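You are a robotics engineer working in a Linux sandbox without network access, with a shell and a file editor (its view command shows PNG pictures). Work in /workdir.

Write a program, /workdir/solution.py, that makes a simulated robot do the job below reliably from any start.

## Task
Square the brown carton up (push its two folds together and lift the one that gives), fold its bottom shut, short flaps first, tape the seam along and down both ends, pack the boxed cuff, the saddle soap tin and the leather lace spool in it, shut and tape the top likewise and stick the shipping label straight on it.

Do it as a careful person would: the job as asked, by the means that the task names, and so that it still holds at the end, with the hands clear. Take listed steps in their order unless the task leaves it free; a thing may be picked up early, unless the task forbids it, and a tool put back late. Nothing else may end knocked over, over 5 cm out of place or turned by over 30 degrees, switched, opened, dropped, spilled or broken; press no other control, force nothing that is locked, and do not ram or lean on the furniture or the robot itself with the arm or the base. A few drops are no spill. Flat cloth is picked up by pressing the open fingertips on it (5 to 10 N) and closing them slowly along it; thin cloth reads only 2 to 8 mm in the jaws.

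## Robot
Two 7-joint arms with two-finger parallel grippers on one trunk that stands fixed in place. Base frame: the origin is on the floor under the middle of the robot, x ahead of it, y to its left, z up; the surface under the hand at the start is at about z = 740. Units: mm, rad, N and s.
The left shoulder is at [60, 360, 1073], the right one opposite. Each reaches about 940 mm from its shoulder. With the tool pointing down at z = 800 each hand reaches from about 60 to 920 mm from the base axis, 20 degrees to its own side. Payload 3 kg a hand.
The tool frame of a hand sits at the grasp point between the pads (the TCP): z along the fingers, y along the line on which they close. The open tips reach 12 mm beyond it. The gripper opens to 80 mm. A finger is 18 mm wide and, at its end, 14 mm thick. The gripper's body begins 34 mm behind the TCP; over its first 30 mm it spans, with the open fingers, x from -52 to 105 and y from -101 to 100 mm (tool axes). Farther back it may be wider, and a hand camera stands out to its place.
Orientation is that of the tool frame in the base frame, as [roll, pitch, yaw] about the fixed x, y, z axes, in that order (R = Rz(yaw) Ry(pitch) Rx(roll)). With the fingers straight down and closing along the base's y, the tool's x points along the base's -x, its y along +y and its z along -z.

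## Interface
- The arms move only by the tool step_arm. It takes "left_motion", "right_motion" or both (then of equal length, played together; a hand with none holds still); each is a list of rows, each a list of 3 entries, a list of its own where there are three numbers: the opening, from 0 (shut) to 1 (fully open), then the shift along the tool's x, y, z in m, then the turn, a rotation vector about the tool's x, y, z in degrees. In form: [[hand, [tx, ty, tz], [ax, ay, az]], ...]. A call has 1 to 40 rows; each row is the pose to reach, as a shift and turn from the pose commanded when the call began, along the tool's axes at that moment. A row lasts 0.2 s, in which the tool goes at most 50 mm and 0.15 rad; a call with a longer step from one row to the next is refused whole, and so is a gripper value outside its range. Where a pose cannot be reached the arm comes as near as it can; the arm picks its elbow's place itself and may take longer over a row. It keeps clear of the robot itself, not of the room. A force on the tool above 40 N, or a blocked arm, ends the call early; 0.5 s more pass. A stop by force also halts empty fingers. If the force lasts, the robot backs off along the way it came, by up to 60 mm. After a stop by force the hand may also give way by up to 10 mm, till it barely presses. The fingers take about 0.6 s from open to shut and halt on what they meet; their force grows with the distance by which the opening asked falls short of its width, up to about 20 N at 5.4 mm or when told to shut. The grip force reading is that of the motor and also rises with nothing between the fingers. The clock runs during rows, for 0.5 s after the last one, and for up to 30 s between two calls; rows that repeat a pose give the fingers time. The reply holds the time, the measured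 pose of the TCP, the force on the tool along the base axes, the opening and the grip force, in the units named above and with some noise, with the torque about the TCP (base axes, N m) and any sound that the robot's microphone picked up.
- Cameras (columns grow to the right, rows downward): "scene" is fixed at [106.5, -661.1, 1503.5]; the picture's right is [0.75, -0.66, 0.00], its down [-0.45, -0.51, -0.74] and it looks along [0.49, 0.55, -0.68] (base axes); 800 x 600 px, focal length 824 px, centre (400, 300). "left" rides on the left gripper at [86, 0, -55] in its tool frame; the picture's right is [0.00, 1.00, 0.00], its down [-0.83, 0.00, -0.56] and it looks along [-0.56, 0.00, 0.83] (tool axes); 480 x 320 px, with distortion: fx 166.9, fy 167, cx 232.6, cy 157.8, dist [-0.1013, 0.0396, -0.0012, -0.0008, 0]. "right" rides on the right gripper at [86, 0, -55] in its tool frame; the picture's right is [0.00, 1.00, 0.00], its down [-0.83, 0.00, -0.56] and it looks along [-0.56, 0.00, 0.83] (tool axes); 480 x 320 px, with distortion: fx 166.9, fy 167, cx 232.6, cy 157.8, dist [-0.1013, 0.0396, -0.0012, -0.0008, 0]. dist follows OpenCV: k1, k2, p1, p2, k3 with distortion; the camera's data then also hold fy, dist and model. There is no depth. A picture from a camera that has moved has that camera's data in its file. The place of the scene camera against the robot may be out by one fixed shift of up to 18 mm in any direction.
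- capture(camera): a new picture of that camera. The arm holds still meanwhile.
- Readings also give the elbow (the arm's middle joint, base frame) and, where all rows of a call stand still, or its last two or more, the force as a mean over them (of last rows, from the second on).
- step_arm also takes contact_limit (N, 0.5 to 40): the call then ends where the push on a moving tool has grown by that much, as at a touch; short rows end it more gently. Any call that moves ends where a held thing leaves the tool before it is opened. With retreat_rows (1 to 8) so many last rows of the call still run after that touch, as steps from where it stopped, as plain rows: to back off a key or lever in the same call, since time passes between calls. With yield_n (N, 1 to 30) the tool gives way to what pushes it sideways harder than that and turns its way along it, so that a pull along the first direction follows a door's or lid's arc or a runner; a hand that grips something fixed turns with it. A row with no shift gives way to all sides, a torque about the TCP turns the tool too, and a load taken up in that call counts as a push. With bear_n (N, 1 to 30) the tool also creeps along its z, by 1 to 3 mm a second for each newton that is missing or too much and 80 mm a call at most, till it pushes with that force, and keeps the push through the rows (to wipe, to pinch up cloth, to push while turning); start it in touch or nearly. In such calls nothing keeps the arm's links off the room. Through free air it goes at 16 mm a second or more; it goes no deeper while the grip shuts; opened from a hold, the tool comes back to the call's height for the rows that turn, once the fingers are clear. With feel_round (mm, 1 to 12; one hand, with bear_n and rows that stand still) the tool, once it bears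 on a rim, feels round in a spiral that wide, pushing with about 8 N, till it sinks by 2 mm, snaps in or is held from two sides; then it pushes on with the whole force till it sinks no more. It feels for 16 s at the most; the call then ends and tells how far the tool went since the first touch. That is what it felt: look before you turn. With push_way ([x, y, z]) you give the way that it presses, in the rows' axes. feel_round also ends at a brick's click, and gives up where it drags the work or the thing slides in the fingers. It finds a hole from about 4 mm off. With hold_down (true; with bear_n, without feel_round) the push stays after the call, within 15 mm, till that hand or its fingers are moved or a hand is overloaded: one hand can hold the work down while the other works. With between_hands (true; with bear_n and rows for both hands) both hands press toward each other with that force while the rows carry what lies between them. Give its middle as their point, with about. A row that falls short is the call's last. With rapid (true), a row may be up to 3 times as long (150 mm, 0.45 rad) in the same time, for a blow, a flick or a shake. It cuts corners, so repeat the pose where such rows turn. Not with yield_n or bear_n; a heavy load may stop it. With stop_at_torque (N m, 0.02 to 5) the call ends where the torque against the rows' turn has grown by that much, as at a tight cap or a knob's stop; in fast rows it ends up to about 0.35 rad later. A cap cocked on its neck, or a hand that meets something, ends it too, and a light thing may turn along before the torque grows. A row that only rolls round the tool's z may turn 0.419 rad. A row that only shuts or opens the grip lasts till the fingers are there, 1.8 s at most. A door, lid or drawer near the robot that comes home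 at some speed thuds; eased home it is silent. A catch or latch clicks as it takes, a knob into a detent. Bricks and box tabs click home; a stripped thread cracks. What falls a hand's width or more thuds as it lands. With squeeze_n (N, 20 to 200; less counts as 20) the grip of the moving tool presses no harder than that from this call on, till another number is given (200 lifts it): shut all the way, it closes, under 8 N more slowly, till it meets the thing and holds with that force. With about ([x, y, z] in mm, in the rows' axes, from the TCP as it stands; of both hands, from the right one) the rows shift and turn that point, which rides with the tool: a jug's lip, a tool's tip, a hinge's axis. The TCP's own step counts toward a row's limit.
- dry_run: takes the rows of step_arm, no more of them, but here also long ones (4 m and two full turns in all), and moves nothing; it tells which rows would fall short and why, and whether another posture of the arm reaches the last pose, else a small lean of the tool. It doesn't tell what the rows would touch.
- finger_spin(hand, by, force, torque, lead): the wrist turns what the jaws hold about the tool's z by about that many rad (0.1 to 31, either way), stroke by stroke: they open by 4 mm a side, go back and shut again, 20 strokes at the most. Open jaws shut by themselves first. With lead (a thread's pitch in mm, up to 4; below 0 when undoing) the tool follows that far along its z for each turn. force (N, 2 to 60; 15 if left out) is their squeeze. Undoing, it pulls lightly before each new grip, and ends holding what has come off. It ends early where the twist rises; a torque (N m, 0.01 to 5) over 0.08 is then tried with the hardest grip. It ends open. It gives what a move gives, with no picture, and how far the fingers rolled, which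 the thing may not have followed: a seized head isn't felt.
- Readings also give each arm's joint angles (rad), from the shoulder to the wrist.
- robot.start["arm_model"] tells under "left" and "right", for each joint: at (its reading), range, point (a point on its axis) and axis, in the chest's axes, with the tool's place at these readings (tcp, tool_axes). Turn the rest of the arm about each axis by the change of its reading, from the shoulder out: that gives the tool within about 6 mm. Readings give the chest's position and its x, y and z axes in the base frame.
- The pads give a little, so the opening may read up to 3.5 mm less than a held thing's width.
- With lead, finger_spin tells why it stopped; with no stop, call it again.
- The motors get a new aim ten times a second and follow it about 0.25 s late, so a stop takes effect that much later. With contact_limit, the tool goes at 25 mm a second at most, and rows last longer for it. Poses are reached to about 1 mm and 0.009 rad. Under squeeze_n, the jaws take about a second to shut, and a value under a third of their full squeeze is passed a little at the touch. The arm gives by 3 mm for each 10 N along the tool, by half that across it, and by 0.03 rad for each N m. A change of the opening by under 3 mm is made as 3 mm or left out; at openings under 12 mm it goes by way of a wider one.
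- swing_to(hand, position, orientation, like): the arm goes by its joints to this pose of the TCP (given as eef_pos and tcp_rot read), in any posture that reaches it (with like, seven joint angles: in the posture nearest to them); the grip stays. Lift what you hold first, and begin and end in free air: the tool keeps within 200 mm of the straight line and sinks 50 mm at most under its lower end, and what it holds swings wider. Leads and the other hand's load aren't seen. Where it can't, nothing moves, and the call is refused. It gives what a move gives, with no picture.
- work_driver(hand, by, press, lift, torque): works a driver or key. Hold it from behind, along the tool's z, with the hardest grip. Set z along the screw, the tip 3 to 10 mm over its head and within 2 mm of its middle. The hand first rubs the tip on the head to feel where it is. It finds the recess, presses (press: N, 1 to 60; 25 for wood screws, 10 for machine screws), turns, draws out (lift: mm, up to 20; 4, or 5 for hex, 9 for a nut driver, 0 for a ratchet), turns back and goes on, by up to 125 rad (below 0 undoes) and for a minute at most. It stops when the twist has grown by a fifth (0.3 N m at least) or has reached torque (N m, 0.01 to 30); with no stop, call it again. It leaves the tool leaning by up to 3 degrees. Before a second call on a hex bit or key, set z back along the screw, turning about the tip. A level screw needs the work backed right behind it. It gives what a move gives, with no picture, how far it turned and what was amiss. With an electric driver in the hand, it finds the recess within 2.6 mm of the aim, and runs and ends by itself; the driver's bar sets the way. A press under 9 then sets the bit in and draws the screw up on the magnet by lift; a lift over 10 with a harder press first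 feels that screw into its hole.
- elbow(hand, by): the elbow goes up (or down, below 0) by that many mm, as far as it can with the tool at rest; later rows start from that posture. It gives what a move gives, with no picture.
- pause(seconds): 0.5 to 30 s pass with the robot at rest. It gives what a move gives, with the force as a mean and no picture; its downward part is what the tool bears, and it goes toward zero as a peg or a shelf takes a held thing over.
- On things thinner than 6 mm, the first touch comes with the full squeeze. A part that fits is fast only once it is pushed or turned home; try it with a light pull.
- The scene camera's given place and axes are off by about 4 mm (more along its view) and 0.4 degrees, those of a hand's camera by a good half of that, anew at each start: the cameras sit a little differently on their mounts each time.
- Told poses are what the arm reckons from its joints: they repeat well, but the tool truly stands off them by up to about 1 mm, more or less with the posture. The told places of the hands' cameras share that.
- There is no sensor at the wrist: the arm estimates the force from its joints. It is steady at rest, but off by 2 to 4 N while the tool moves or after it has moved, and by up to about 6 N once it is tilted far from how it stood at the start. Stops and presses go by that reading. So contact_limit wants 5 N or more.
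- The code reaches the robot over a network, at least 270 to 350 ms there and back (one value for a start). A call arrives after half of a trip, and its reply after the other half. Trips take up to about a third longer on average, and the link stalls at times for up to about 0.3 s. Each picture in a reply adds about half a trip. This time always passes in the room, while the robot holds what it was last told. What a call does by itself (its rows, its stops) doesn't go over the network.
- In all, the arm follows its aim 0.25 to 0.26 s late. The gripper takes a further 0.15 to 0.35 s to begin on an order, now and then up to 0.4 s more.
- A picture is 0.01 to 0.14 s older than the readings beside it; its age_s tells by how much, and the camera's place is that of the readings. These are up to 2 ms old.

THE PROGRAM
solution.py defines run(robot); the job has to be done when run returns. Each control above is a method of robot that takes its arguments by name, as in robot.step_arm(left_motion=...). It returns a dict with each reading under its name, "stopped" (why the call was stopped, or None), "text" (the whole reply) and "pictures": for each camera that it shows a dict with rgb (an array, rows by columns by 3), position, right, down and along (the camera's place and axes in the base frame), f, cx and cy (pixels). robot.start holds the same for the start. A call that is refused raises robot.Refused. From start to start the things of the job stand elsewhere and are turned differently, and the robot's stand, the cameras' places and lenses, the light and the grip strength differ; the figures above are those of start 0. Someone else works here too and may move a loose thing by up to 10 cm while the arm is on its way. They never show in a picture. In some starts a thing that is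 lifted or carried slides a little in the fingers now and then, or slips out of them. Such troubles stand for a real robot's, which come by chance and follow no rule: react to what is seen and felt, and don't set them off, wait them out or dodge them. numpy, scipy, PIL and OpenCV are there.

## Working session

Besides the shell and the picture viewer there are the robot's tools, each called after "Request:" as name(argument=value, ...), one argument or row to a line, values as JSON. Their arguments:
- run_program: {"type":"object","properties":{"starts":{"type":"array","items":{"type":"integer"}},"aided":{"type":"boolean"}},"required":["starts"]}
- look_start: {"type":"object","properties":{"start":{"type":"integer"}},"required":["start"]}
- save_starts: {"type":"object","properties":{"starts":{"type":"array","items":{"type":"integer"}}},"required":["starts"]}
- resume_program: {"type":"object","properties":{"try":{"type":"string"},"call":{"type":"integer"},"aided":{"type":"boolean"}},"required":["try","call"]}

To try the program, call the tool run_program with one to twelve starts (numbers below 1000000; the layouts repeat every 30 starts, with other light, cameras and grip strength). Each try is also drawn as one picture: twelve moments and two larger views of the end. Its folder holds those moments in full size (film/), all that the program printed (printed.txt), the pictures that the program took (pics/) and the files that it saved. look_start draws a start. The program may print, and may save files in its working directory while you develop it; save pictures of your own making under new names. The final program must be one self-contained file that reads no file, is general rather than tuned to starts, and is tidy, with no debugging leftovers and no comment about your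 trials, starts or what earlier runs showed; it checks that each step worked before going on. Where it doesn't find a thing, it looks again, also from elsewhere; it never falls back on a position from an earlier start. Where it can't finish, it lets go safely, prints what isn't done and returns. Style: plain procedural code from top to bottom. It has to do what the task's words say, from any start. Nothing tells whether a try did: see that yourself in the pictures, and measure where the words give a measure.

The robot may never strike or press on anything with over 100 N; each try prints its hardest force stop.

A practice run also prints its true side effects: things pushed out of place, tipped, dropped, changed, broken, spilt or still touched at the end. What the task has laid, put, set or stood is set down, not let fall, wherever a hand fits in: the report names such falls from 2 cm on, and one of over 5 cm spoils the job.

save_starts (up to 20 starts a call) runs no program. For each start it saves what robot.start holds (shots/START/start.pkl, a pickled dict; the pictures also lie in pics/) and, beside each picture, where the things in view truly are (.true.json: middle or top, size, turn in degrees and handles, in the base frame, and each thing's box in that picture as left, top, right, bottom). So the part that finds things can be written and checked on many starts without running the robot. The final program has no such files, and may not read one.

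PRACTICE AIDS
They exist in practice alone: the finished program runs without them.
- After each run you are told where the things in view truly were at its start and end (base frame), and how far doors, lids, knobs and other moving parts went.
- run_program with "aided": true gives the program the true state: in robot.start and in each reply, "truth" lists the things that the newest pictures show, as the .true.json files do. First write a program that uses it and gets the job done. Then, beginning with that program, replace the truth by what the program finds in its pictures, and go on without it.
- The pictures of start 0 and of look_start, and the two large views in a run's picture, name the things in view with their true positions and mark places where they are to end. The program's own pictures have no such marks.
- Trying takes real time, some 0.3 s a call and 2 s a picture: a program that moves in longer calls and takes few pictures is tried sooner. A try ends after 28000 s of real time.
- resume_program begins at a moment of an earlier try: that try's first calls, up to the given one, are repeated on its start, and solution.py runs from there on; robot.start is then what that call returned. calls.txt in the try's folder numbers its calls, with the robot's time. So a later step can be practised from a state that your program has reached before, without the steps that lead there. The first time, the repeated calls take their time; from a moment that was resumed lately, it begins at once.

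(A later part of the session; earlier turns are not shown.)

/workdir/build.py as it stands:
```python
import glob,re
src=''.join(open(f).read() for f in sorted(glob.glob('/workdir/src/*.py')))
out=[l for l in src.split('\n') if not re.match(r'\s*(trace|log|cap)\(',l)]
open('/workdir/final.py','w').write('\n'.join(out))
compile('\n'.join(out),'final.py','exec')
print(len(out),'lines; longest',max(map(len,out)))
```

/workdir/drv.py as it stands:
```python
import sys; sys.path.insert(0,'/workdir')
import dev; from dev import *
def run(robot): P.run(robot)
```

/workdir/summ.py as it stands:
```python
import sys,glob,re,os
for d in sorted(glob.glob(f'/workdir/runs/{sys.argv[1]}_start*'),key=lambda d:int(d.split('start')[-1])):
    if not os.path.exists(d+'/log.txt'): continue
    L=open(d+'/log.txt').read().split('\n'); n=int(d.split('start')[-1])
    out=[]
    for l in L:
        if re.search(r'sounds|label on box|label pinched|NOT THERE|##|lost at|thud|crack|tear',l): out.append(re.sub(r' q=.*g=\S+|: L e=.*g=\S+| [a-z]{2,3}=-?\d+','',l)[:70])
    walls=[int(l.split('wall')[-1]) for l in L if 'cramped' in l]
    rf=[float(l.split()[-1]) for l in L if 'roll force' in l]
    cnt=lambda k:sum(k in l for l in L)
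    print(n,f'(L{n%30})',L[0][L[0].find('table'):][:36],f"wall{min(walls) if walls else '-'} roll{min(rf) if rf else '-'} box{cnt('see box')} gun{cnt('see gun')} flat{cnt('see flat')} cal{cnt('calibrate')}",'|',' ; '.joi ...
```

Request:
run_program(
  starts=[200,201,202,203,204,205,206,207],
  aided=true,
)

```text
start 200: the program ran to its end; ended at 892 s after 413 calls; force stops 3, the hardest at 52 N; side effects: none; picture: runs/087_start200/film.png
truly, at the start (base frame, mm): brown carton middle [421.0, 139.0, 742.0], turned -91.0 degrees; boxed cuff middle [342.0, 428.0, 758.0], turned 31.0 degrees; brown carton inside top [377.0, 140.0, 818.0], turned -91.0 degrees; saddle soap tin middle [400.0, 315.0, 753.0], turned 53.0 degrees; leather lace spool middle [571.0, 292.0, 758.0], turned 176.0 degrees; shipping label middle [547.0, -240.0, 815.0], turned -86.0 degrees; brown carton back wall middle [418.0, -11.0, 751.0], turned to 178.0 degrees (shut 90.0, open 0.0); brown carton right wall middle [418.0, -41.0, 744.0], turned to 2.0 degrees (shut 90.0, open 0.0); brown carton left wall middle [422.0, 169.0, 748.0], turned to 2.0 degrees (shut 90.0, open 0.0); brown carton back bottom flap middle [330.0, -9.0, 751.0], turned to 0.0 degrees (shut 90.0, open 0.0); brown carton right bottom flap middle [333.0, -39.0, 744.0], turned to -0.0 degrees (shut 90.0, open 0.0); brown carton back top flap middle [507.0, -12.0, 751.0], turned to 0.0 degrees (shut 90.0, open 0.0); brown carton left top flap middle [507.0, 168.0, 748.0], turned to 0.0 degrees (shut 90.0, open 0.0); brown carton right top flap middle [503.0, -43.0, 744.0], turned to -0.0 degrees (shut 90.0, open 0.0); brown carton left bottom flap middle [337.0, 171.0, 748.0], turned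 to 0.0 degrees (shut 90.0, open 0.0); brown carton front top flap middle [510.0, 137.0, 742.0], turned to 0.0 degrees (shut 90.0, open 0.0)
truly, at the end (base frame, mm): brown carton middle [488.0, 119.0, 866.0], turned 1.0 degrees; boxed cuff middle [348.0, 599.0, 758.0], turned 0.0 degrees; brown carton inside top [487.0, 196.0, 911.0], turned 1.0 degrees; saddle soap tin middle [463.0, 597.0, 753.0], turned 53.0 degrees; leather lace spool middle [586.0, 598.0, 758.0], turned 175.0 degrees; shipping label middle [547.0, -240.0, 815.0], turned -86.0 degrees; brown carton right bottom flap middle [559.0, 198.0, 913.0], turned to 89.9 degrees (shut 90.0, open 0.0); brown carton front bottom flap middle [488.0, 157.0, 917.0], turned to 90.1 degrees (shut 90.0, open 0.0); brown carton back bottom flap middle [492.0, 234.0, 917.0], turned to 89.8 degrees (shut 90.0, open 0.0); brown carton left bottom flap middle [421.0, 193.0, 913.0], turned to 90.0 degrees (shut 90.0, open 0.0); brown carton right wall middle [597.0, 198.0, 866.0], turned to 87.6 degrees (shut 90.0, open 0.0); brown carton back wall middle [491.0, 272.0, 866.0], turned to 92.4 degrees (shut 90.0, open 0.0); brown carton left wall middle [383.0, 194.0, 866.0], turned to 87.6 degrees (shut 90.0, open 0.0); red tape gun middle [411.0, -380.0, 769.0], turned 88.0 degrees; brown carton front top flap middle [488.0, 118.0, 778.0], turned to -0.4 degrees (shut 90.0, open 0.0); label feeder middle [573.0, -239.0, 777.0], turned -86.0 degrees
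truly, parts that move: brown carton back wall turns from 90 (shut) to 0 (open) degrees: 178 at the start, 45 to 178 on the way, 92.4 at the end; brown carton right wall turns from 90 (shut) to 0 (open) degrees: 2 at the start, 2 to 135 on the way, 87.6 at the end; brown carton left wall turns from 90 (shut) to 0 (open) degrees: 2 at the start, 2 to 135 on the way, 87.6 at the end; brown carton back bottom flap turns from 90 (shut) to 0 (open) degrees: 0 at the start, -0.3 to 90.4 on the way, 89.8 at the end; brown carton right bottom flap turns from 90 (shut) to 0 (open) degrees: -0 at the start, -0 to 151.3 on the way, 89.9 at the end; brown carton back top flap turns from 90 (shut) to 0 (open) degrees: 0 at the start, -0.1 to 10.5 on the way, 4.7 at the end; brown carton left top flap turns from 90 (shut) to 0 (open) degrees: 0 at the start, 0 to 0.2 on the way, 0.2 at the end; brown carton right top flap turns from 90 (shut) to 0 (open) degrees: -0 at the start, -0 to 0.1 on the way, 0.1 at the end
[860] !! ['spread_long_flaps:1053', 'run:1432'] stopped in row 6 (left hand): the force on the tool passed its limit at 52 N (the readings []
[861] !! ['spread_long_flaps:1054', 'run:1432'] stopped in row 4 (left hand): the force on the tool passed its limit at 45 N (the readings []
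[872] !! ['spread_long_flaps:1056', 'run:1432'] stopped in row 4 (left hand): the force on the tool passed its limit at 46 N (the readings []
Stopped because the long flaps would not stay spread. Not done: pack it; shut and tape its top; label it.

start 201: the program ran to its end; ended at 1504 s after 668 calls; force stops 0; side effects: none; picture: runs/087_start201/film.png
truly, at the start (base frame, mm): boxed cuff middle [391.0, 283.0, 758.0], turned -90.0 degrees; brown carton inside top [514.0, 176.0, 818.0], turned -136.0 degrees; saddle soap tin middle [500.0, 396.0, 753.0], turned 49.0 degrees; leather lace spool middle [600.0, 338.0, 758.0], turned -174.0 degrees; shipping label middle [636.0, -308.0, 815.0], turned -75.0 degrees; carton leaflet middle [838.0, 17.0, 873.0], turned -101.0 degrees; brown carton back top flap middle [498.0, -24.0, 751.0], turned to 0.0 degrees (shut 90.0, open 0.0); brown carton front top flap middle [606.0, 79.0, 742.0], turned to 0.0 degrees (shut 90.0, open 0.0); brown carton left top flap middle [626.0, 103.0, 748.0], turned to 0.0 degrees (shut 90.0, open 0.0); brown carton left bottom flap middle [509.0, 226.0, 748.0], turned to 0.0 degrees (shut 90.0, open 0.0); brown carton back wall middle [437.0, 41.0, 751.0], turned to 178.0 degrees (shut 90.0, open 0.0); brown carton left wall middle [567.0, 165.0, 748.0], turned to 2.0 degrees (shut 90.0, open 0.0); brown carton front bottom flap middle [484.0, 208.0, 742.0], turned to 0.0 degrees (shut 90.0, open 0.0); label feeder middle [662.0, -302.0, 777.0], turned -75.0 degrees; brown carton back bottom flap middle [375.0, 105.0, 751.0], turned to 0.0 degrees (shut 90.0, open 0.0); card bundle middle [840.0, 475.0, 761.0], turned -90.0 degrees
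truly, at the end (base frame, mm): brown carton middle [488.0, 36.0, 792.0], turned 178.0 degrees; shipping label middle [488.0, 77.0, 845.0], turned -92.0 degrees; red tape gun middle [456.0, -368.0, 769.0], turned 71.0 degrees; brown carton back top flap middle [485.0, 151.0, 843.0], turned to 90.2 degrees (shut 90.0, open 0.0); brown carton back wall middle [486.0, 189.0, 792.0], turned to 92.5 degrees (shut 90.0, open 0.0); brown carton right top flap middle [418.0, 116.0, 837.0], turned to 92.8 degrees (shut 90.0, open 0.0); brown carton right wall middle [380.0, 116.0, 792.0], turned to 87.5 degrees (shut 90.0, open 0.0); brown carton left top flap middle [556.0, 109.0, 839.0], turned to 90.0 degrees (shut 90.0, open 0.0); brown carton front top flap middle [489.0, 74.0, 843.0], turned to 90.3 degrees (shut 90.0, open 0.0); label feeder middle [661.0, -302.0, 777.0], turned -75.0 degrees
truly, parts that move: brown carton back top flap turns from 90 (shut) to 0 (open) degrees: 0 at the start, -68 to 90.4 on the way, 90.2 at the end; brown carton front top flap turns from 90 (shut) to 0 (open) degrees: 0 at the start, -65.4 to 90.4 on the way, 90.3 at the end; brown carton left top flap turns from 90 (shut) to 0 (open) degrees: 0 at the start, -1 to 148 on the way, 90 at the end; brown carton left bottom flap turns from 90 (shut) to 0 (open) degrees: 0 at the start, 0 to 152.1 on the way, 89.7 at the end; brown carton back wall turns from 90 (shut) to 0 (open) degrees: 178 at the start, 45 to 178 on the way, 92.5 at the end; brown carton left wall turns from 90 (shut) to 0 (open) degrees: 2 at the start, 2 to 135 on the way, 87.5 at the end; brown carton front bottom flap turns from 90 (shut) to 0 (open) degrees: 0 at the start, 0 to 90.4 on the way, 90 at the end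; brown carton back bottom flap turns from 90 (shut) to 0 (open) degrees: 0 at the start, 0 to 90.4 on the way, 90 at the end
[13] !! ['find_leaflet:527', 'survey:644'] None [' as far as the arm can: row 10 (row 10: the arm is stretched; short by 7.0 mm and 0.0 rad)']
[102] !! ['set_aside:755', 'clear_the_bench:770'] stopped in row 8 (left hand): the held thing left the tool; the commanded pose is now the  []
[885] !! ['set_down_inside:1272', 'pack:1296'] stopped in row 24 (left hand): the held thing left the tool; the commanded pose is now the []
The carton is packed, taped and labelled.

start 202: the program ran to its end; ended at 18 s after 10 calls; force stops 0; side effects: none; picture: runs/087_start202/film.png
truly, at the start (base frame, mm): brown carton middle [400.0, 95.0, 742.0], turned -90.0 degrees; boxed cuff middle [451.0, 274.0, 758.0], turned 107.0 degrees; brown carton inside top [355.0, 95.0, 818.0], turned -90.0 degrees; saddle soap tin middle [407.0, 420.0, 753.0], turned -47.0 degrees; leather lace spool middle [608.0, 149.0, 758.0], turned -167.0 degrees; shipping label middle [510.0, -365.0, 815.0], turned -90.0 degrees; carton leaflet middle [769.0, -15.0, 873.0], turned -90.0 degrees; brown carton back top flap middle [489.0, -55.0, 751.0], turned to 0.0 degrees (shut 90.0, open 0.0); label feeder middle [536.0, -365.0, 777.0], turned -90.0 degrees; card bundle middle [740.0, 425.0, 761.0], turned -90.0 degrees; brown carton back wall middle [400.0, -55.0, 751.0], turned to 178.0 degrees (shut 90.0, open 0.0); taped parcel middle [770.0, -440.0, 800.0], turned -87.0 degrees; brown carton front top flap middle [489.0, 95.0, 742.0], turned to 0.0 degrees (shut 90.0, open 0.0); brown carton left top flap middle [485.0, 125.0, 748.0],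 turned to 0.0 degrees (shut 90.0, open 0.0); brown carton left wall middle [400.0, 125.0, 748.0], turned to 2.0 degrees (shut 90.0, open 0.0); brown carton back bottom flap middle [311.0, -55.0, 751.0], turned to 0.0 degrees (shut 90.0, open 0.0)
truly, at the end (base frame, mm): boxed cuff middle [451.0, 274.0, 758.0], turned 107.0 degrees; brown carton inside top [355.0, 95.0, 818.0], turned -90.0 degrees; saddle soap tin middle [407.0, 420.0, 753.0], turned -47.0 degrees; leather lace spool middle [608.0, 149.0, 758.0], turned -167.0 degrees; shipping label middle [510.0, -365.0, 815.0], turned -90.0 degrees; carton leaflet middle [769.0, -15.0, 873.0], turned -90.0 degrees; red tape gun middle [340.0, -381.0, 769.0], turned 90.0 degrees; label feeder middle [536.0, -365.0, 777.0], turned -90.0 degrees; brown carton back top flap middle [489.0, -55.0, 751.0], turned to 0.0 degrees (shut 90.0, open 0.0); brown carton front top flap middle [489.0, 95.0, 742.0], turned to 0.0 degrees (shut 90.0, open 0.0); brown carton left top flap middle [485.0, 125.0, 748.0], turned to 0.0 degrees (shut 90.0, open 0.0); brown carton back wall middle [400.0, -55.0, 751.0], turned to 178.0 degrees (shut 90.0, open 0.0); brown carton right wall middle [400.0, -85.0, 744.0], turned to 2.0 degrees (shut 90.0, open 0.0); brown carton left wall middle [400.0, 125.0, 748.0], turned to 2.0 degrees (shut 90.0, open 0.0)
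truly, parts that move: brown carton back top flap turns from 90 (shut) to 0 (open) degrees: 0 at the start, 0 to 0 on the way, 0 at the end; brown carton back wall turns from 90 (shut) to 0 (open) degrees: 178 at the start, 178 to 178 on the way, 178 at the end; brown carton front top flap turns from 90 (shut) to 0 (open) degrees: 0 at the start, 0 to 0 on the way, 0 at the end; brown carton left top flap turns from 90 (shut) to 0 (open) degrees: 0 at the start, 0 to 0 on the way, 0 at the end; brown carton left wall turns from 90 (shut) to 0 (open) degrees: 2 at the start, 2 to 2 on the way, 2 at the end; brown carton back bottom flap turns from 90 (shut) to 0 (open) degrees: 0 at the start, 0 to 0 on the way, 0 at the end; brown carton right wall turns from 90 (shut) to 0 (open) degrees: 2 at the start, 2 to 2 on the way, 2 at the end
[13] !! ['find_leaflet:527', 'survey:644'] None ['as far as the arm can: row 10 (row 10: the arm is stretched; short by 13.0 mm and 0.0 rad)']
Stopped because the left hand could not get to [ 679.   -6. 1080.]. Not done: square the carton up; shut and tape its bottom; pack it; shut and tape its top; label it.

start 203: the program ran to its end; ended at 1440 s after 640 calls; force stops 1, the hardest at 40 N; side effects: none; picture: runs/087_start203/film.png
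truly, at the start (base frame, mm): brown carton middle [442.0, 137.0, 742.0], turned -85.0 degrees; boxed cuff middle [390.0, 311.0, 758.0], turned 36.0 degrees; brown carton inside top [397.0, 134.0, 818.0], turned -85.0 degrees; saddle soap tin middle [502.0, 407.0, 753.0], turned -148.0 degrees; leather lace spool middle [630.0, 117.0, 758.0], turned -30.0 degrees; shipping label middle [572.0, -224.0, 815.0], turned -108.0 degrees; brown carton back bottom flap middle [366.0, -19.0, 751.0], turned to 0.0 degrees (shut 90.0, open 0.0); brown carton back wall middle [454.0, -12.0, 751.0], turned to 178.0 degrees (shut 90.0, open 0.0); brown carton back top flap middle [543.0, -5.0, 751.0], turned to 0.0 degrees (shut 90.0, open 0.0); red tape gun middle [340.0, -286.0, 769.0], turned 91.0 degrees; brown carton front bottom flap middle [353.0, 130.0, 742.0], turned to 0.0 degrees (shut 90.0, open 0.0); label feeder middle [597.0, -233.0, 777.0], turned -108.0 degrees; brown carton left bottom flap middle [355.0, 160.0, 748.0], turned to 0.0 degrees (shut 90.0, open 0.0); brown carton left wall middle [439.0, 167.0, 748.0], turned to 2.0 degrees (shut 90.0, open 0.0); brown carton front top flap middle [530.0, 145.0, 742.0], turned to 0.0 degrees (shut 90.0, open 0.0); brown carton left top flap middle [524.0, 174.0, 748.0], turned to 0.0 degrees (shut 90.0, open 0.0)
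truly, at the end (base frame, mm): brown carton middle [489.0, 117.0, 792.0], turned 179.0 degrees; shipping label middle [487.0, 159.0, 845.0], turned -91.0 degrees; brown carton back top flap middle [486.0, 232.0, 843.0], turned to 90.2 degrees (shut 90.0, open 0.0); brown carton right top flap middle [419.0, 197.0, 837.0], turned to 93.7 degrees (shut 90.0, open 0.0); brown carton back wall middle [486.0, 271.0, 792.0], turned to 92.5 degrees (shut 90.0, open 0.0); brown carton front top flap middle [490.0, 155.0, 843.0], turned to 90.2 degrees (shut 90.0, open 0.0); red tape gun middle [346.0, -289.0, 769.0], turned 89.0 degrees; brown carton left top flap middle [556.0, 191.0, 839.0], turned to 90.5 degrees (shut 90.0, open 0.0); brown carton right wall middle [381.0, 196.0, 792.0], turned to 87.5 degrees (shut 90.0, open 0.0); label feeder middle [597.0, -233.0, 777.0], turned -108.0 degrees
truly, parts that move: brown carton back bottom flap turns from 90 (shut) to 0 (open) degrees: 0 at the start, -0.3 to 90.4 on the way, 90 at the end; brown carton back wall turns from 90 (shut) to 0 (open) degrees: 178 at the start, 45 to 178 on the way, 92.5 at the end; brown carton back top flap turns from 90 (shut) to 0 (open) degrees: 0 at the start, -67.1 to 90.4 on the way, 90.2 at the end; brown carton front bottom flap turns from 90 (shut) to 0 (open) degrees: 0 at the start, 0 to 90.4 on the way, 90 at the end; brown carton left bottom flap turns from 90 (shut) to 0 (open) degrees: 0 at the start, 0 to 155.1 on the way, 91 at the end; brown carton left wall turns from 90 (shut) to 0 (open) degrees: 2 at the start, 2 to 135 on the way, 87.5 at the end; brown carton front top flap turns from 90 (shut) to 0 (open) degrees: 0 at the start, -66.9 to 90.4 on the way, 90.2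 at the end; brown carton left top flap turns from 90 (shut) to 0 (open) degrees: 0 at the start, 0 to 149.1 on the way, 90.5 at the end
[1373] !! ['slide_gun:1098', 'run:1441'] stopped in row 3 (right hand): the force on the tool passed its limit at 40 N (the reading []
The carton is packed, taped and labelled.

start 204: the program ran to its end; ended at 134 s after 83 calls; force stops 0; side effects: none; picture: runs/087_start204/film.png
truly, at the start (base frame, mm): brown carton middle [379.0, 151.0, 742.0], turned -94.0 degrees; boxed cuff middle [379.0, 401.0, 758.0], turned 140.0 degrees; brown carton inside top [334.0, 154.0, 818.0], turned -94.0 degrees; saddle soap tin middle [271.0, 411.0, 753.0], turned 38.0 degrees; leather lace spool middle [602.0, 151.0, 758.0], turned 126.0 degrees; shipping label middle [510.0, -365.0, 815.0], turned -90.0 degrees; carton leaflet middle [769.0, -15.0, 873.0], turned -90.0 degrees; brown carton back top flap middle [458.0, -4.0, 751.0], turned to 0.0 degrees (shut 90.0, open 0.0); card bundle middle [740.0, 425.0, 761.0], turned -90.0 degrees; brown carton front top flap middle [468.0, 145.0, 742.0], turned to 0.0 degrees (shut 90.0, open 0.0); brown carton left top flap middle [466.0, 176.0, 748.0], turned to 0.0 degrees (shut 90.0, open 0.0); brown carton back wall middle [369.0, 2.0, 751.0], turned to 178.0 degrees (shut 90.0, open 0.0); brown carton left wall middle [381.0, 181.0, 748.0], turned to 2.0 degrees (shut 90.0, open 0.0)
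truly, at the end (base frame, mm): brown carton middle [379.0, 151.0, 742.0], turned -94.0 degrees; boxed cuff middle [379.0, 401.0, 758.0], turned 140.0 degrees; brown carton inside top [334.0, 154.0, 818.0], turned -94.0 degrees; saddle soap tin middle [271.0, 411.0, 753.0], turned 38.0 degrees; leather lace spool middle [602.0, 151.0, 758.0], turned 126.0 degrees; shipping label middle [510.0, -365.0, 815.0], turned -90.0 degrees; label feeder middle [536.0, -365.0, 777.0], turned -90.0 degrees; red tape gun middle [340.0, -381.0, 769.0], turned 90.0 degrees; taped parcel middle [770.0, -440.0, 800.0], turned -87.0 degrees; brown carton left bottom flap middle [296.0, 187.0, 748.0], turned to 0.0 degrees (shut 90.0, open 0.0); brown carton left wall middle [381.0, 181.0, 748.0], turned to 2.0 degrees (shut 90.0, open 0.0); brown carton front bottom flap middle [290.0, 157.0, 742.0], turned to 0.0 degrees (shut 90.0, open 0.0); brown carton left top flap middle [466.0, 176.0, 748.0], turned to 0.0 degrees (shut 90.0, open 0.0)
truly, parts that move: brown carton back top flap turns from 90 (shut) to 0 (open) degrees: 0 at the start, 0 to 0 on the way, 0 at the end; brown carton front top flap turns from 90 (shut) to 0 (open) degrees: 0 at the start, 0 to 0 on the way, 0 at the end; brown carton left top flap turns from 90 (shut) to 0 (open) degrees: 0 at the start, 0 to 0 on the way, 0 at the end; brown carton back wall turns from 90 (shut) to 0 (open) degrees: 178 at the start, 178 to 178 on the way, 178 at the end; brown carton left wall turns from 90 (shut) to 0 (open) degrees: 2 at the start, 2 to 2 on the way, 2 at the end; brown carton left bottom flap turns from 90 (shut) to 0 (open) degrees: 0 at the start, 0 to 0 on the way, 0 at the end; brown carton front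 bottom flap turns from 90 (shut) to 0 (open) degrees: 0 at the start, 0 to 0 on the way, 0 at the end; brown carton back bottom flap turns from 90 (shut) to 0 (open) degrees: 0 at the start, 0 to 0 on the way, 0 at the end
[13] !! ['find_leaflet:527', 'survey:644'] None [' as far as the arm can: row 10 (row 10: the arm is stretched; short by 9.0 mm and 0.0 rad)']
Stopped because the saddle soap tin could not be picked up. Not done: square the carton up; shut and tape its bottom; pack it; shut and tape its top; label it.

start 205: the program ran to its end; ended at 168 s after 102 calls; force stops 0; side effects: none; picture: runs/087_start205/film.png
truly, at the start (base frame, mm): brown carton middle [400.0, 45.0, 742.0], turned -90.0 degrees; boxed cuff middle [346.0, 348.0, 758.0], turned 39.0 degrees; brown carton inside top [355.0, 45.0, 818.0], turned -90.0 degrees; saddle soap tin middle [521.0, 188.0, 753.0], turned 113.0 degrees; leather lace spool middle [426.0, 239.0, 758.0], turned 138.0 degrees; shipping label middle [510.0, -415.0, 815.0], turned -90.0 degrees; carton leaflet middle [769.0, -65.0, 873.0], turned -90.0 degrees; brown carton back top flap middle [489.0, -105.0, 751.0], turned to 0.0 degrees (shut 90.0, open 0.0); brown carton left top flap middle [485.0, 75.0, 748.0], turned to 0.0 degrees (shut 90.0, open 0.0); card bundle middle [740.0, 375.0, 761.0], turned -90.0 degrees; label feeder middle [536.0, -415.0, 777.0], turned -90.0 degrees; brown carton left wall middle [400.0, 75.0, 748.0], turned to 2.0 degrees (shut 90.0, open 0.0); brown carton front top flap middle [489.0, 45.0, 742.0], turned to 0.0 degrees (shut 90.0, open 0.0); taped parcel middle [770.0, -490.0, 800.0], turned -87.0 degrees; brown carton back wall middle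 [400.0, -105.0, 751.0], turned to 178.0 degrees (shut 90.0, open 0.0); brown carton left bottom flap middle [315.0, 75.0, 748.0], turned to 0.0 degrees (shut 90.0, open 0.0)
truly, at the end (base frame, mm): brown carton middle [400.0, 45.0, 742.0], turned -90.0 degrees; boxed cuff middle [274.0, 288.0, 758.0], turned 39.0 degrees; brown carton inside top [355.0, 45.0, 818.0], turned -90.0 degrees; saddle soap tin middle [521.0, 188.0, 753.0], turned 113.0 degrees; leather lace spool middle [426.0, 239.0, 758.0], turned 138.0 degrees; shipping label middle [510.0, -415.0, 815.0], turned -90.0 degrees; label feeder middle [536.0, -415.0, 777.0], turned -90.0 degrees; red tape gun middle [340.0, -431.0, 769.0], turned 90.0 degrees; brown carton left bottom flap middle [315.0, 75.0, 748.0], turned to 0.0 degrees (shut 90.0, open 0.0); taped parcel middle [770.0, -490.0, 800.0], turned -87.0 degrees; brown carton left wall middle [400.0, 75.0, 748.0], turned to 2.0 degrees (shut 90.0, open 0.0); brown carton back top flap middle [489.0, -105.0, 751.0], turned to 0.0 degrees (shut 90.0, open 0.0); brown carton front bottom flap middle [311.0, 45.0, 742.0], turned to 0.0 degrees (shut 90.0, open 0.0); brown carton left top flap middle [485.0, 75.0, 748.0], turned to 0.0 degrees (shut 90.0, open 0.0); brown carton back wall middle [400.0, -105.0, 751.0], turned to 178.0 degrees (shut 90.0, open 0.0)
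truly, parts that move: brown carton back top flap turns from 90 (shut) to 0 (open) degrees: 0 at the start, 0 to 0 on the way, 0 at the end; brown carton left top flap turns from 90 (shut) to 0 (open) degrees: 0 at the start, 0 to 0 on the way, 0 at the end; brown carton left wall turns from 90 (shut) to 0 (open) degrees: 2 at the start, 2 to 2 on the way, 2 at the end; brown carton front top flap turns from 90 (shut) to 0 (open) degrees: 0 at the start, 0 to 0 on the way, 0 at the end; brown carton back wall turns from 90 (shut) to 0 (open) degrees: 178 at the start, 178 to 178 on the way, 178 at the end; brown carton left bottom flap turns from 90 (shut) to 0 (open) degrees: 0 at the start, 0 to 0 on the way, 0 at the end; brown carton front bottom flap turns from 90 (shut) to 0 (open) degrees: 0 at the start, 0 to 0 on the way, 0 at the end; brown carton back bottom flap turns from 90 (shut) to 0 (open) degrees: 0 at the start, 0 to 0 on the way, 0 at the end
Stopped because the boxed cuff could not be picked up. Not done: square the carton up; shut and tape its bottom; pack it; shut and tape its top; label it.

start 206: the program ran to its end; ended at 1362 s after 576 calls; force stops 0; side effects: none; picture: runs/087_start206/film.png
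truly, at the start (base frame, mm): brown carton middle [500.0, 95.0, 742.0], turned -90.0 degrees; boxed cuff middle [588.0, 428.0, 758.0], turned -116.0 degrees; brown carton inside top [455.0, 95.0, 818.0], turned -90.0 degrees; saddle soap tin middle [660.0, 239.0, 753.0], turned -30.0 degrees; leather lace spool middle [465.0, 386.0, 758.0], turned 152.0 degrees; shipping label middle [610.0, -365.0, 815.0], turned -90.0 degrees; brown carton back wall middle [500.0, -55.0, 751.0], turned to 178.0 degrees (shut 90.0, open 0.0); brown carton back bottom flap middle [411.0, -55.0, 751.0], turned to 0.0 degrees (shut 90.0, open 0.0); brown carton right bottom flap middle [415.0, -85.0, 744.0], turned to -0.0 degrees (shut 90.0, open 0.0); brown carton back top flap middle [589.0, -55.0, 751.0], turned to 0.0 degrees (shut 90.0, open 0.0); brown carton front bottom flap middle [411.0, 95.0, 742.0], turned to 0.0 degrees (shut 90.0, open 0.0); brown carton left wall middle [500.0, 125.0, 748.0], turned to 2.0 degrees (shut 90.0, open 0.0); brown carton left bottom flap middle [415.0, 125.0, 748.0], turned to 0.0 degrees (shut 90.0, open 0.0); brown carton front top flap middle [589.0, 95.0, 742.0], turned to 0.0 degrees (shut 90.0, open 0.0); brown carton left top flap middle [585.0, 125.0, 748.0], turned to 0.0 degrees (shut 90.0, open 0.0); red tape gun middle [440.0, -381.0, 769.0], turned 90.0 degrees
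truly, at the end (base frame, mm): brown carton middle [497.0, -4.0, 792.0], turned 180.0 degrees; shipping label middle [498.0, 39.0, 845.0], turned -90.0 degrees; red tape gun middle [439.0, -383.0, 769.0], turned 90.0 degrees; brown carton back top flap middle [491.0, 111.0, 843.0], turned to 90.2 degrees (shut 90.0, open 0.0); brown carton back wall middle [491.0, 149.0, 792.0], turned to 92.5 degrees (shut 90.0, open 0.0); label feeder middle [636.0, -365.0, 777.0], turned -90.0 degrees; brown carton right top flap middle [425.0, 74.0, 839.0], turned to 90.5 degrees (shut 90.0, open 0.0); brown carton right wall middle [387.0, 73.0, 792.0], turned to 87.5 degrees (shut 90.0, open 0.0); brown carton left top flap middle [563.0, 71.0, 839.0], turned to 90.2 degrees (shut 90.0, open 0.0); brown carton front top flap middle [497.0, 34.0, 843.0], turned to 90.3 degrees (shut 90.0, open 0.0)
truly, parts that move: brown carton back wall turns from 90 (shut) to 0 (open) degrees: 178 at the start, 45 to 178 on the way, 92.5 at the end; brown carton back bottom flap turns from 90 (shut) to 0 (open) degrees: 0 at the start, -0.2 to 90.4 on the way, 90 at the end; brown carton right bottom flap turns from 90 (shut) to 0 (open) degrees: -0 at the start, -0 to 151.4 on the way, 89.7 at the end; brown carton back top flap turns from 90 (shut) to 0 (open) degrees: 0 at the start, -67.3 to 90.3 on the way, 90.2 at the end; brown carton front bottom flap turns from 90 (shut) to 0 (open) degrees: 0 at the start, 0 to 90.4 on the way, 90 at the end; brown carton left wall turns from 90 (shut) to 0 (open) degrees: 2 at the start, 2 to 135 on the way, 87.5 at the end; brown carton left bottom flap turns from 90 (shut) to 0 (open) degrees: 0 at the start, 0 to 152.7 on the way, 89.7 at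 the end; brown carton front top flap turns from 90 (shut) to 0 (open) degrees: 0 at the start, -66.8 to 90.4 on the way, 90.3 at the end
[938] !! ['rise:250', 'find_box:628'] None ['d as far as the arm can: row 4 (row 4: the arm is stretched; short by 32.0 mm and 0.0 rad)']
The carton is packed, taped and labelled.

start 207: the program ran to its end; ended at 1319 s after 570 calls; force stops 0; side effects: none; picture: runs/087_start207/film.png
truly, at the start (base frame, mm): brown carton middle [400.0, 45.0, 742.0], turned -90.0 degrees; boxed cuff middle [412.0, 352.0, 758.0], turned 87.0 degrees; brown carton inside top [355.0, 45.0, 818.0], turned -90.0 degrees; saddle soap tin middle [568.0, 170.0, 753.0], turned 15.0 degrees; leather lace spool middle [342.0, 216.0, 758.0], turned -81.0 degrees; shipping label middle [510.0, -415.0, 815.0], turned -90.0 degrees; brown carton back top flap middle [489.0, -105.0, 751.0], turned to 0.0 degrees (shut 90.0, open 0.0); brown carton right top flap middle [485.0, -135.0, 744.0], turned to -0.0 degrees (shut 90.0, open 0.0); brown carton back wall middle [400.0, -105.0, 751.0], turned to 178.0 degrees (shut 90.0, open 0.0); brown carton right wall middle [400.0, -135.0, 744.0], turned to 2.0 degrees (shut 90.0, open 0.0); brown carton front top flap middle [489.0, 45.0, 742.0], turned to 0.0 degrees (shut 90.0, open 0.0); carton leaflet middle [769.0, -65.0, 873.0], turned -90.0 degrees; card bundle middle [740.0, 375.0, 761.0], turned -90.0 degrees; brown carton back bottom flap middle [311.0, -105.0, 751.0], turned to 0.0 degrees (shut 90.0, open 0.0); brown carton right bottom flap middle [315.0, -135.0, 744.0], turned to -0.0 degrees (shut 90.0, open 0.0); brown carton left top flap middle [485.0, 75.0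, 748.0], turned to 0.0 degrees (shut 90.0, open 0.0)
truly, at the end (base frame, mm): brown carton middle [485.0, -4.0, 792.0], turned -179.0 degrees; shipping label middle [481.0, 41.0, 845.0], turned -90.0 degrees; red tape gun middle [344.0, -428.0, 769.0], turned 89.0 degrees; label feeder middle [536.0, -415.0, 777.0], turned -90.0 degrees; brown carton back top flap middle [478.0, 112.0, 843.0], turned to 90.2 degrees (shut 90.0, open 0.0); brown carton back wall middle [477.0, 150.0, 792.0], turned to 92.5 degrees (shut 90.0, open 0.0); brown carton right top flap middle [413.0, 74.0, 837.0], turned to 93.5 degrees (shut 90.0, open 0.0); brown carton left top flap middle [550.0, 72.0, 839.0], turned to 90.0 degrees (shut 90.0, open 0.0); brown carton right wall middle [374.0, 72.0, 792.0], turned to 87.5 degrees (shut 90.0, open 0.0); brown carton front top flap middle [485.0, 35.0, 843.0], turned to 90.3 degrees (shut 90.0, open 0.0)
truly, parts that move: brown carton back top flap turns from 90 (shut) to 0 (open) degrees: 0 at the start, -67.8 to 90.4 on the way, 90.2 at the end; brown carton right top flap turns from 90 (shut) to 0 (open) degrees: -0 at the start, -1.5 to 154.3 on the way, 93.5 at the end; brown carton back wall turns from 90 (shut) to 0 (open) degrees: 178 at the start, 45 to 178 on the way, 92.5 at the end; brown carton right wall turns from 90 (shut) to 0 (open) degrees: 2 at the start, 2 to 135 on the way, 87.5 at the end; brown carton front top flap turns from 90 (shut) to 0 (open) degrees: 0 at the start, -66.1 to 90.4 on the way, 90.3 at the end; brown carton back bottom flap turns from 90 (shut) to 0 (open) degrees: 0 at the start, -0.3 to 90.4 on the way, 90 at the end; brown carton right bottom flap turns from 90 (shut) to 0 (open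) degrees: -0 at the start, -0 to 150.4 on the way, 89.7 at the end; brown carton left top flap turns from 90 (shut) to 0 (open) degrees: 0 at the start, -0.6 to 147.7 on the way, 90 at the end
The carton is packed, taped and labelled.
```

```bash
cd /workdir
python summ.py 087; for s in 204 205; do echo == $s; cut -c1-150 runs/087_start$s/log.txt; done; echo == 200; tail -12 runs/087_start200/log.txt | cut -c1-170; grep -h "sunk" runs/087_start20[01]/log.txt
```

```text
200 (L20) table 264 660 leaflet [692.  40. 740 wall- roll10.1 box17 gun8 flat4 cal2 | [103] see saddle soap tin [407. 308.] 0.0 err [ 6.7 -6.5] ##  ; [625] sounds 16 1 ; [758] see box [533. 177.] -0.2 err [41.5  0.5] ## ; [802] see box [512. 182.] 1.2 err [72.1  7.4] ##
201 (L21) ] wall- roll9.2 box31 gun10 flat5 cal2 | [702] sounds 15 1 ; [975] in thud ; [1378] sounds 15 1 ; [1418] label pinched roll -25 gap 0.3  ; [1480] label on box [-3. -4.] -0.5 0.78
202 (L22) ] wall- roll- box0 gun0 flat0 cal0 | 
203 (L23) table 264 662 leaflet [705.  42. 740 wall400 roll13.6 box26 gun15 flat4 cal2 | [168] see leather lace spool [627. 115.] 0.0 err [-3.3 -1.9] NOT THERE ; [639] sounds 14 1 ; [1262] sounds 13 2 ; [1299] label pinched roll 15 gap 0.4  ; [1361] label on box [-2. -2.] 0.5 0.75
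204 (L24) ] wall348 roll- box0 gun0 flat1 cal1 | [80] see saddle soap tin [267. 404.] 0.0 err [-4.3 -6.6] ## 
205 (L25) table 214 564 leaflet [666. -56. 740 wall313 roll- box6 gun0 flat1 cal1 | [120] see boxed cuff [270. 288.] 39.3 err [-4.4 -0.3] 0.3 NOT THERE
206 (L26) table 312 614 leaflet [767.  -6. 740 wall394 roll10.4 box26 gun11 flat4 cal2 | [614] sounds 15 1 ; [643] see box [528.  74.] 0.2 err [40.2  0.6] -0.9 ## ; [647] see box [532.  73.] 0.5 err [44.6  0.1] ## ; [1232] sounds 14 1 ; [1273] label pinched roll -25 gap 0.3  ; [1337] label on box [ 7. -0.] -0.4 0.68
207 (L27) table 220 562 leaflet [670. -58. 740 wall272 roll10.7 box26 gun10 flat4 cal2 | [595] sounds 15 1 ; [1191] sounds 15 1 ; [1230] label pinched roll -35 gap 0.3  ; [1292] label on box [6. 2.] -0.5 0.77
== 204
[13] !! ['find_leaflet:527', 'survey:644'] None [' as far as the arm can: row 10 (row 10: the arm is stretched; short by 9.0 mm and 0.0 rad)']
[14] table 212 614 leaflet [666.  -6. 740.] -0.0 [[769.0, -15.0, 873.0], -90.0]
[32] cramped left ['gold_rim:558', 'find_goods:577'] [-0.1 -0.3 -0.   2.9 -0.1  0.9 -0.1] wall 366
[32] rim [269. 407. 740.] 0.11
[40] rim [600. 151. 740.] 0.03
[46] see flat [370.  74.] -94.0 err [-3.3 -2.6] -0.0 
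[54] see label [ 507. -368.] 0.0 err [-2.5 -2.9] 0.0 
[75] calibrate right [ 508.9 -365.4   -1.    -2.8] [0.8]
[80] cramped left ['pick_up:724', 'set_aside:753'] [-0.5 -0.2  0.   2.9  0.2  0.8 -0.4] wall 356
[80] cramped left ['still_there:584', 'pick_up:725'] [-0.5 -0.2  0.   2.9  0.2  0.8 -0.4] wall 356
[80] see saddle soap tin [267. 404.] 0.0 err [-4.3 -6.6] ## 
[83] cramped left ['rise:250', 'pick_up:723'] [-0.5 -0.6  0.   2.8  0.2  1.2 -0.3] wall 407
[86] cramped left ['pick_up:724', 'set_aside:753'] [-0.2 -0.2 -0.   2.9 -0.1  0.9 -0.7] wall 357
[86] cramped left ['still_there:584', 'pick_up:725'] [-0.2 -0.2 -0.   2.9 -0.1  0.9 -0.7] wall 357
[86] see saddle soap tin [274. 408.] 0.0 err [ 3.3 -2.6] 
[88] cramped left ['pick_up:730', 'set_aside:753'] [-0.2  0.  -0.   2.9 -0.1  0.7 -0.7] wall 348
[93] cramped left ['pick_up:738', 'set_aside:753'] [-0.2 -0.1 -0.   2.8 -0.1  0.9 -0.7] wall 356
[94] cramped left ['pick_up:724', 'set_aside:753'] [-0.2 -0.1 -0.   2.8 -0.1  0.9 -0.7] wall 356
[94] cramped left ['still_there:584', 'pick_up:725'] [-0.2 -0.1 -0.   2.8 -0.1  0.9 -0.7] wall 356
[94] see saddle soap tin [274. 408.] 0.0 err [ 2.9 -3. ] 
[97] cramped left ['pick_up:730', 'set_aside:753'] [-0.2  0.  -0.   2.9 -0.1  0.7 -0.7] wall 348
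[101] cramped left ['pick_up:738', 'set_aside:753'] [-0.2 -0.1 -0.   2.8 -0.1  0.9 -0.7] wall 356
[103] cramped left ['pick_up:724', 'set_aside:753'] [-0.2 -0.1 -0.   2.8 -0.1  0.9 -0.7] wall 356
[103] cramped left ['still_there:584', 'pick_up:725'] [-0.2 -0.1 -0.   2.8 -0.1  0.9 -0.7] wall 356
[103] see saddle soap tin [274. 407.] 0.0 err [ 2.8 -3.7] 
[105] cramped left ['pick_up:730', 'set_aside:753'] [-0.2  0.  -0.   2.9 -0.1  0.7 -0.7] wall 348
[110] cramped left ['pick_up:738', 'set_aside:753'] [-0.2 -0.1 -0.   2.9 -0.1  0.9 -0.7] wall 356
[111] cramped left ['pick_up:724', 'set_aside:753'] [-0.2 -0.1 -0.   2.9 -0.1  0.9 -0.7] wall 356
[111] cramped left ['still_there:584', 'pick_up:725'] [-0.2 -0.1 -0.   2.9 -0.1  0.9 -0.7] wall 356
[111] see saddle soap tin [273. 407.] 0.0 err [ 2.4 -3.6] 
[114] cramped left ['pick_up:730', 'set_aside:753'] [-0.2  0.  -0.   2.9 -0.1  0.7 -0.7] wall 348
[118] cramped left ['pick_up:738', 'set_aside:753'] [-0.2 -0.1 -0.   2.9 -0.   0.9 -0.7] wall 356
[120] cramped left ['pick_up:724', 'set_aside:753'] [-0.2 -0.1 -0.   2.9 -0.   0.9 -0.7] wall 356
[120] cramped left ['still_there:584', 'pick_up:725'] [-0.2 -0.1 -0.   2.9 -0.   0.9 -0.7] wall 356
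[120] see saddle soap tin [274. 407.] 0.0 err [ 2.7 -3.6] 
[122] cramped left ['pick_up:730', 'set_aside:753'] [-0.2  0.  -0.   2.9 -0.1  0.7 -0.7] wall 348
[126] cramped left ['pick_up:738', 'set_aside:753'] [-0.2 -0.1 -0.   2.9 -0.1  0.9 -0.7] wall 356
[128] cramped left ['grip:230', 'let_go:1411'] [-0.2 -0.1 -0.   2.9 -0.1  0.9 -0.7] wall 356
== 205
[13] table 214 564 leaflet [666. -56. 740.] -0.0 [[769.0, -65.0, 873.0], -90.0]
[30] rim [423. 239. 740.] 0.01
[37] rim [518. 185. 740.] 0.14
[46] see flat [398. -32.] -89.9 err [-1.5 -2.3] 0.1 
[57] see label [ 508. -416.] 0.0 err [-2.1 -0.6] 0.0 
[76] calibrate right [ 5.110e+02 -4.151e+02 -2.200e+00 -3.000e-01] [0.2]
[81] see boxed cuff [344. 346.] 39.4 err [-1.7 -1.5] 0.4 
[91] cramped left ['pick_up:732', 'set_aside:753'] [-0.1  0.   0.1  2.9  0.4  0.5  0.3] wall 313
[94] cramped left ['grip:230', 'pick_up:737'] [-0.1  0.   0.1  2.9  0.4  0.5  0.3] wall 313
[114] rim [423. 239. 740.] 0.01
[120] rim [519. 186. 740.] 0.14
[120] see boxed cuff [270. 288.] 39.3 err [-4.4 -0.3] 0.3 NOT THERE
[126] cramped left ['pick_up:724', 'set_aside:753'] [ 0.2 -0.2  0.   2.9  0.2  0.9  0.8] wall 322
[126] cramped left ['still_there:584', 'pick_up:725'] [ 0.2 -0.2  0.   2.9  0.2  0.9  0.8] wall 322
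[126] see boxed cuff [272. 286.] 39.3 err [-2.2 -1.7] 0.3 
[129] cramped left ['pick_up:730', 'set_aside:753'] [ 0.2 -0.   0.1  2.9  0.2  0.7  0.8] wall 332
[134] cramped left ['pick_up:738', 'set_aside:753'] [ 0.2 -0.2  0.   2.9  0.2  0.9  0.8] wall 322
[135] cramped left ['pick_up:724', 'set_aside:753'] [ 0.2 -0.2  0.   2.9  0.2  0.9  0.8] wall 322
[135] cramped left ['still_there:584', 'pick_up:725'] [ 0.2 -0.2  0.   2.9  0.2  0.9  0.8] wall 322
[135] see boxed cuff [272. 287.] 39.4 err [-2.3 -1.5] 0.4 
[137] cramped left ['pick_up:730', 'set_aside:753'] [ 0.2 -0.   0.1  2.9  0.2  0.7  0.8] wall 332
[142] cramped left ['pick_up:738', 'set_aside:753'] [ 0.2 -0.2  0.   2.9  0.2  0.9  0.8] wall 322
[144] cramped left ['pick_up:724', 'set_aside:753'] [ 0.2 -0.2  0.   2.9  0.2  0.9  0.8] wall 322
[144] cramped left ['still_there:584', 'pick_up:725'] [ 0.2 -0.2  0.   2.9  0.2  0.9  0.8] wall 322
[144] see boxed cuff [272. 286.] 39.1 err [-2.  -1.7] 0.1 
[146] cramped left ['pick_up:730', 'set_aside:753'] [ 0.2 -0.   0.1  2.9  0.2  0.7  0.8] wall 333
[151] cramped left ['pick_up:738', 'set_aside:753'] [ 0.2 -0.2  0.   2.9  0.2  0.9  0.8] wall 322
[152] cramped left ['pick_up:724', 'set_aside:753'] [ 0.2 -0.2  0.   2.9  0.2  0.9  0.8] wall 322
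[152] cramped left ['still_there:584', 'pick_up:725'] [ 0.2 -0.2  0.   2.9  0.2  0.9  0.8] wall 322
[152] see boxed cuff [272. 287.] 39.4 err [-2.  -1.5] 0.4 
[155] cramped left ['pick_up:730', 'set_aside:753'] [ 0.2 -0.   0.   2.9  0.2  0.7  0.8] wall 332
[159] cramped left ['pick_up:738', 'set_aside:753'] [ 0.2 -0.2  0.   2.9  0.2  0.9  0.8] wall 321
[162] cramped left ['grip:230', 'let_go:1411'] [ 0.2 -0.2  0.   2.8  0.2  0.9  0.8] wall 322
== 200
[713] see box [520. 171.] -0.6 err [ 0.4 -2.6] bbf=90 btf=1 bw=92 fbf=90 ftf=0 lbf=91 ltf=0 lw=88 rbf=91
[758] box 0 [0.93, 0.9]
[758] see box [533. 177.] -0.2 err [41.5  0.5] ## btf=1 bw=92 ftf=0 lbf=90 ltf=0 lw=88 rtf=0
[802] box 0 [0.9, 0.61]
[802] see box [512. 182.] 1.2 err [72.1  7.4] ## bbf=90 btf=2 bw=92 fbf=90 ftf=1 rbf=90 rtf=0 rw=88
[848] box 1 [0.81, 0.85]
[848] see box [490. 177.] 1.1 err [0.7 2. ] 0.1 bbf=90 bw=92 fbf=90 lbf=90 lw=88 rbf=90 rtf=0 rw=88
[860] !! ['spread_long_flaps:1053', 'run:1432'] stopped in row 6 (left hand): the force on the tool passed its limit at 52 N (the readings []
[861] !! ['spread_long_flaps:1054', 'run:1432'] stopped in row 4 (left hand): the force on the tool passed its limit at 45 N (the readings []
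[872] !! ['spread_long_flaps:1056', 'run:1432'] stopped in row 4 (left hand): the force on the tool passed its limit at 46 N (the readings []
[886] box 1 [0.57, 0.83]
[886] see box [491. 197.] 1.1 err [1.3 1.4] 0.1 bbf=90 bw=92 fbf=90 ftf=-0 lbf=90 lw=88 rbf=90 rtf=0 rw=88
[180] sunk -3.6 -0.8 0.0 0.0
[243] sunk -2.9 -1.7 0.0 0.0
[281] sunk -3.5 -1.5 0.0 0.0
```

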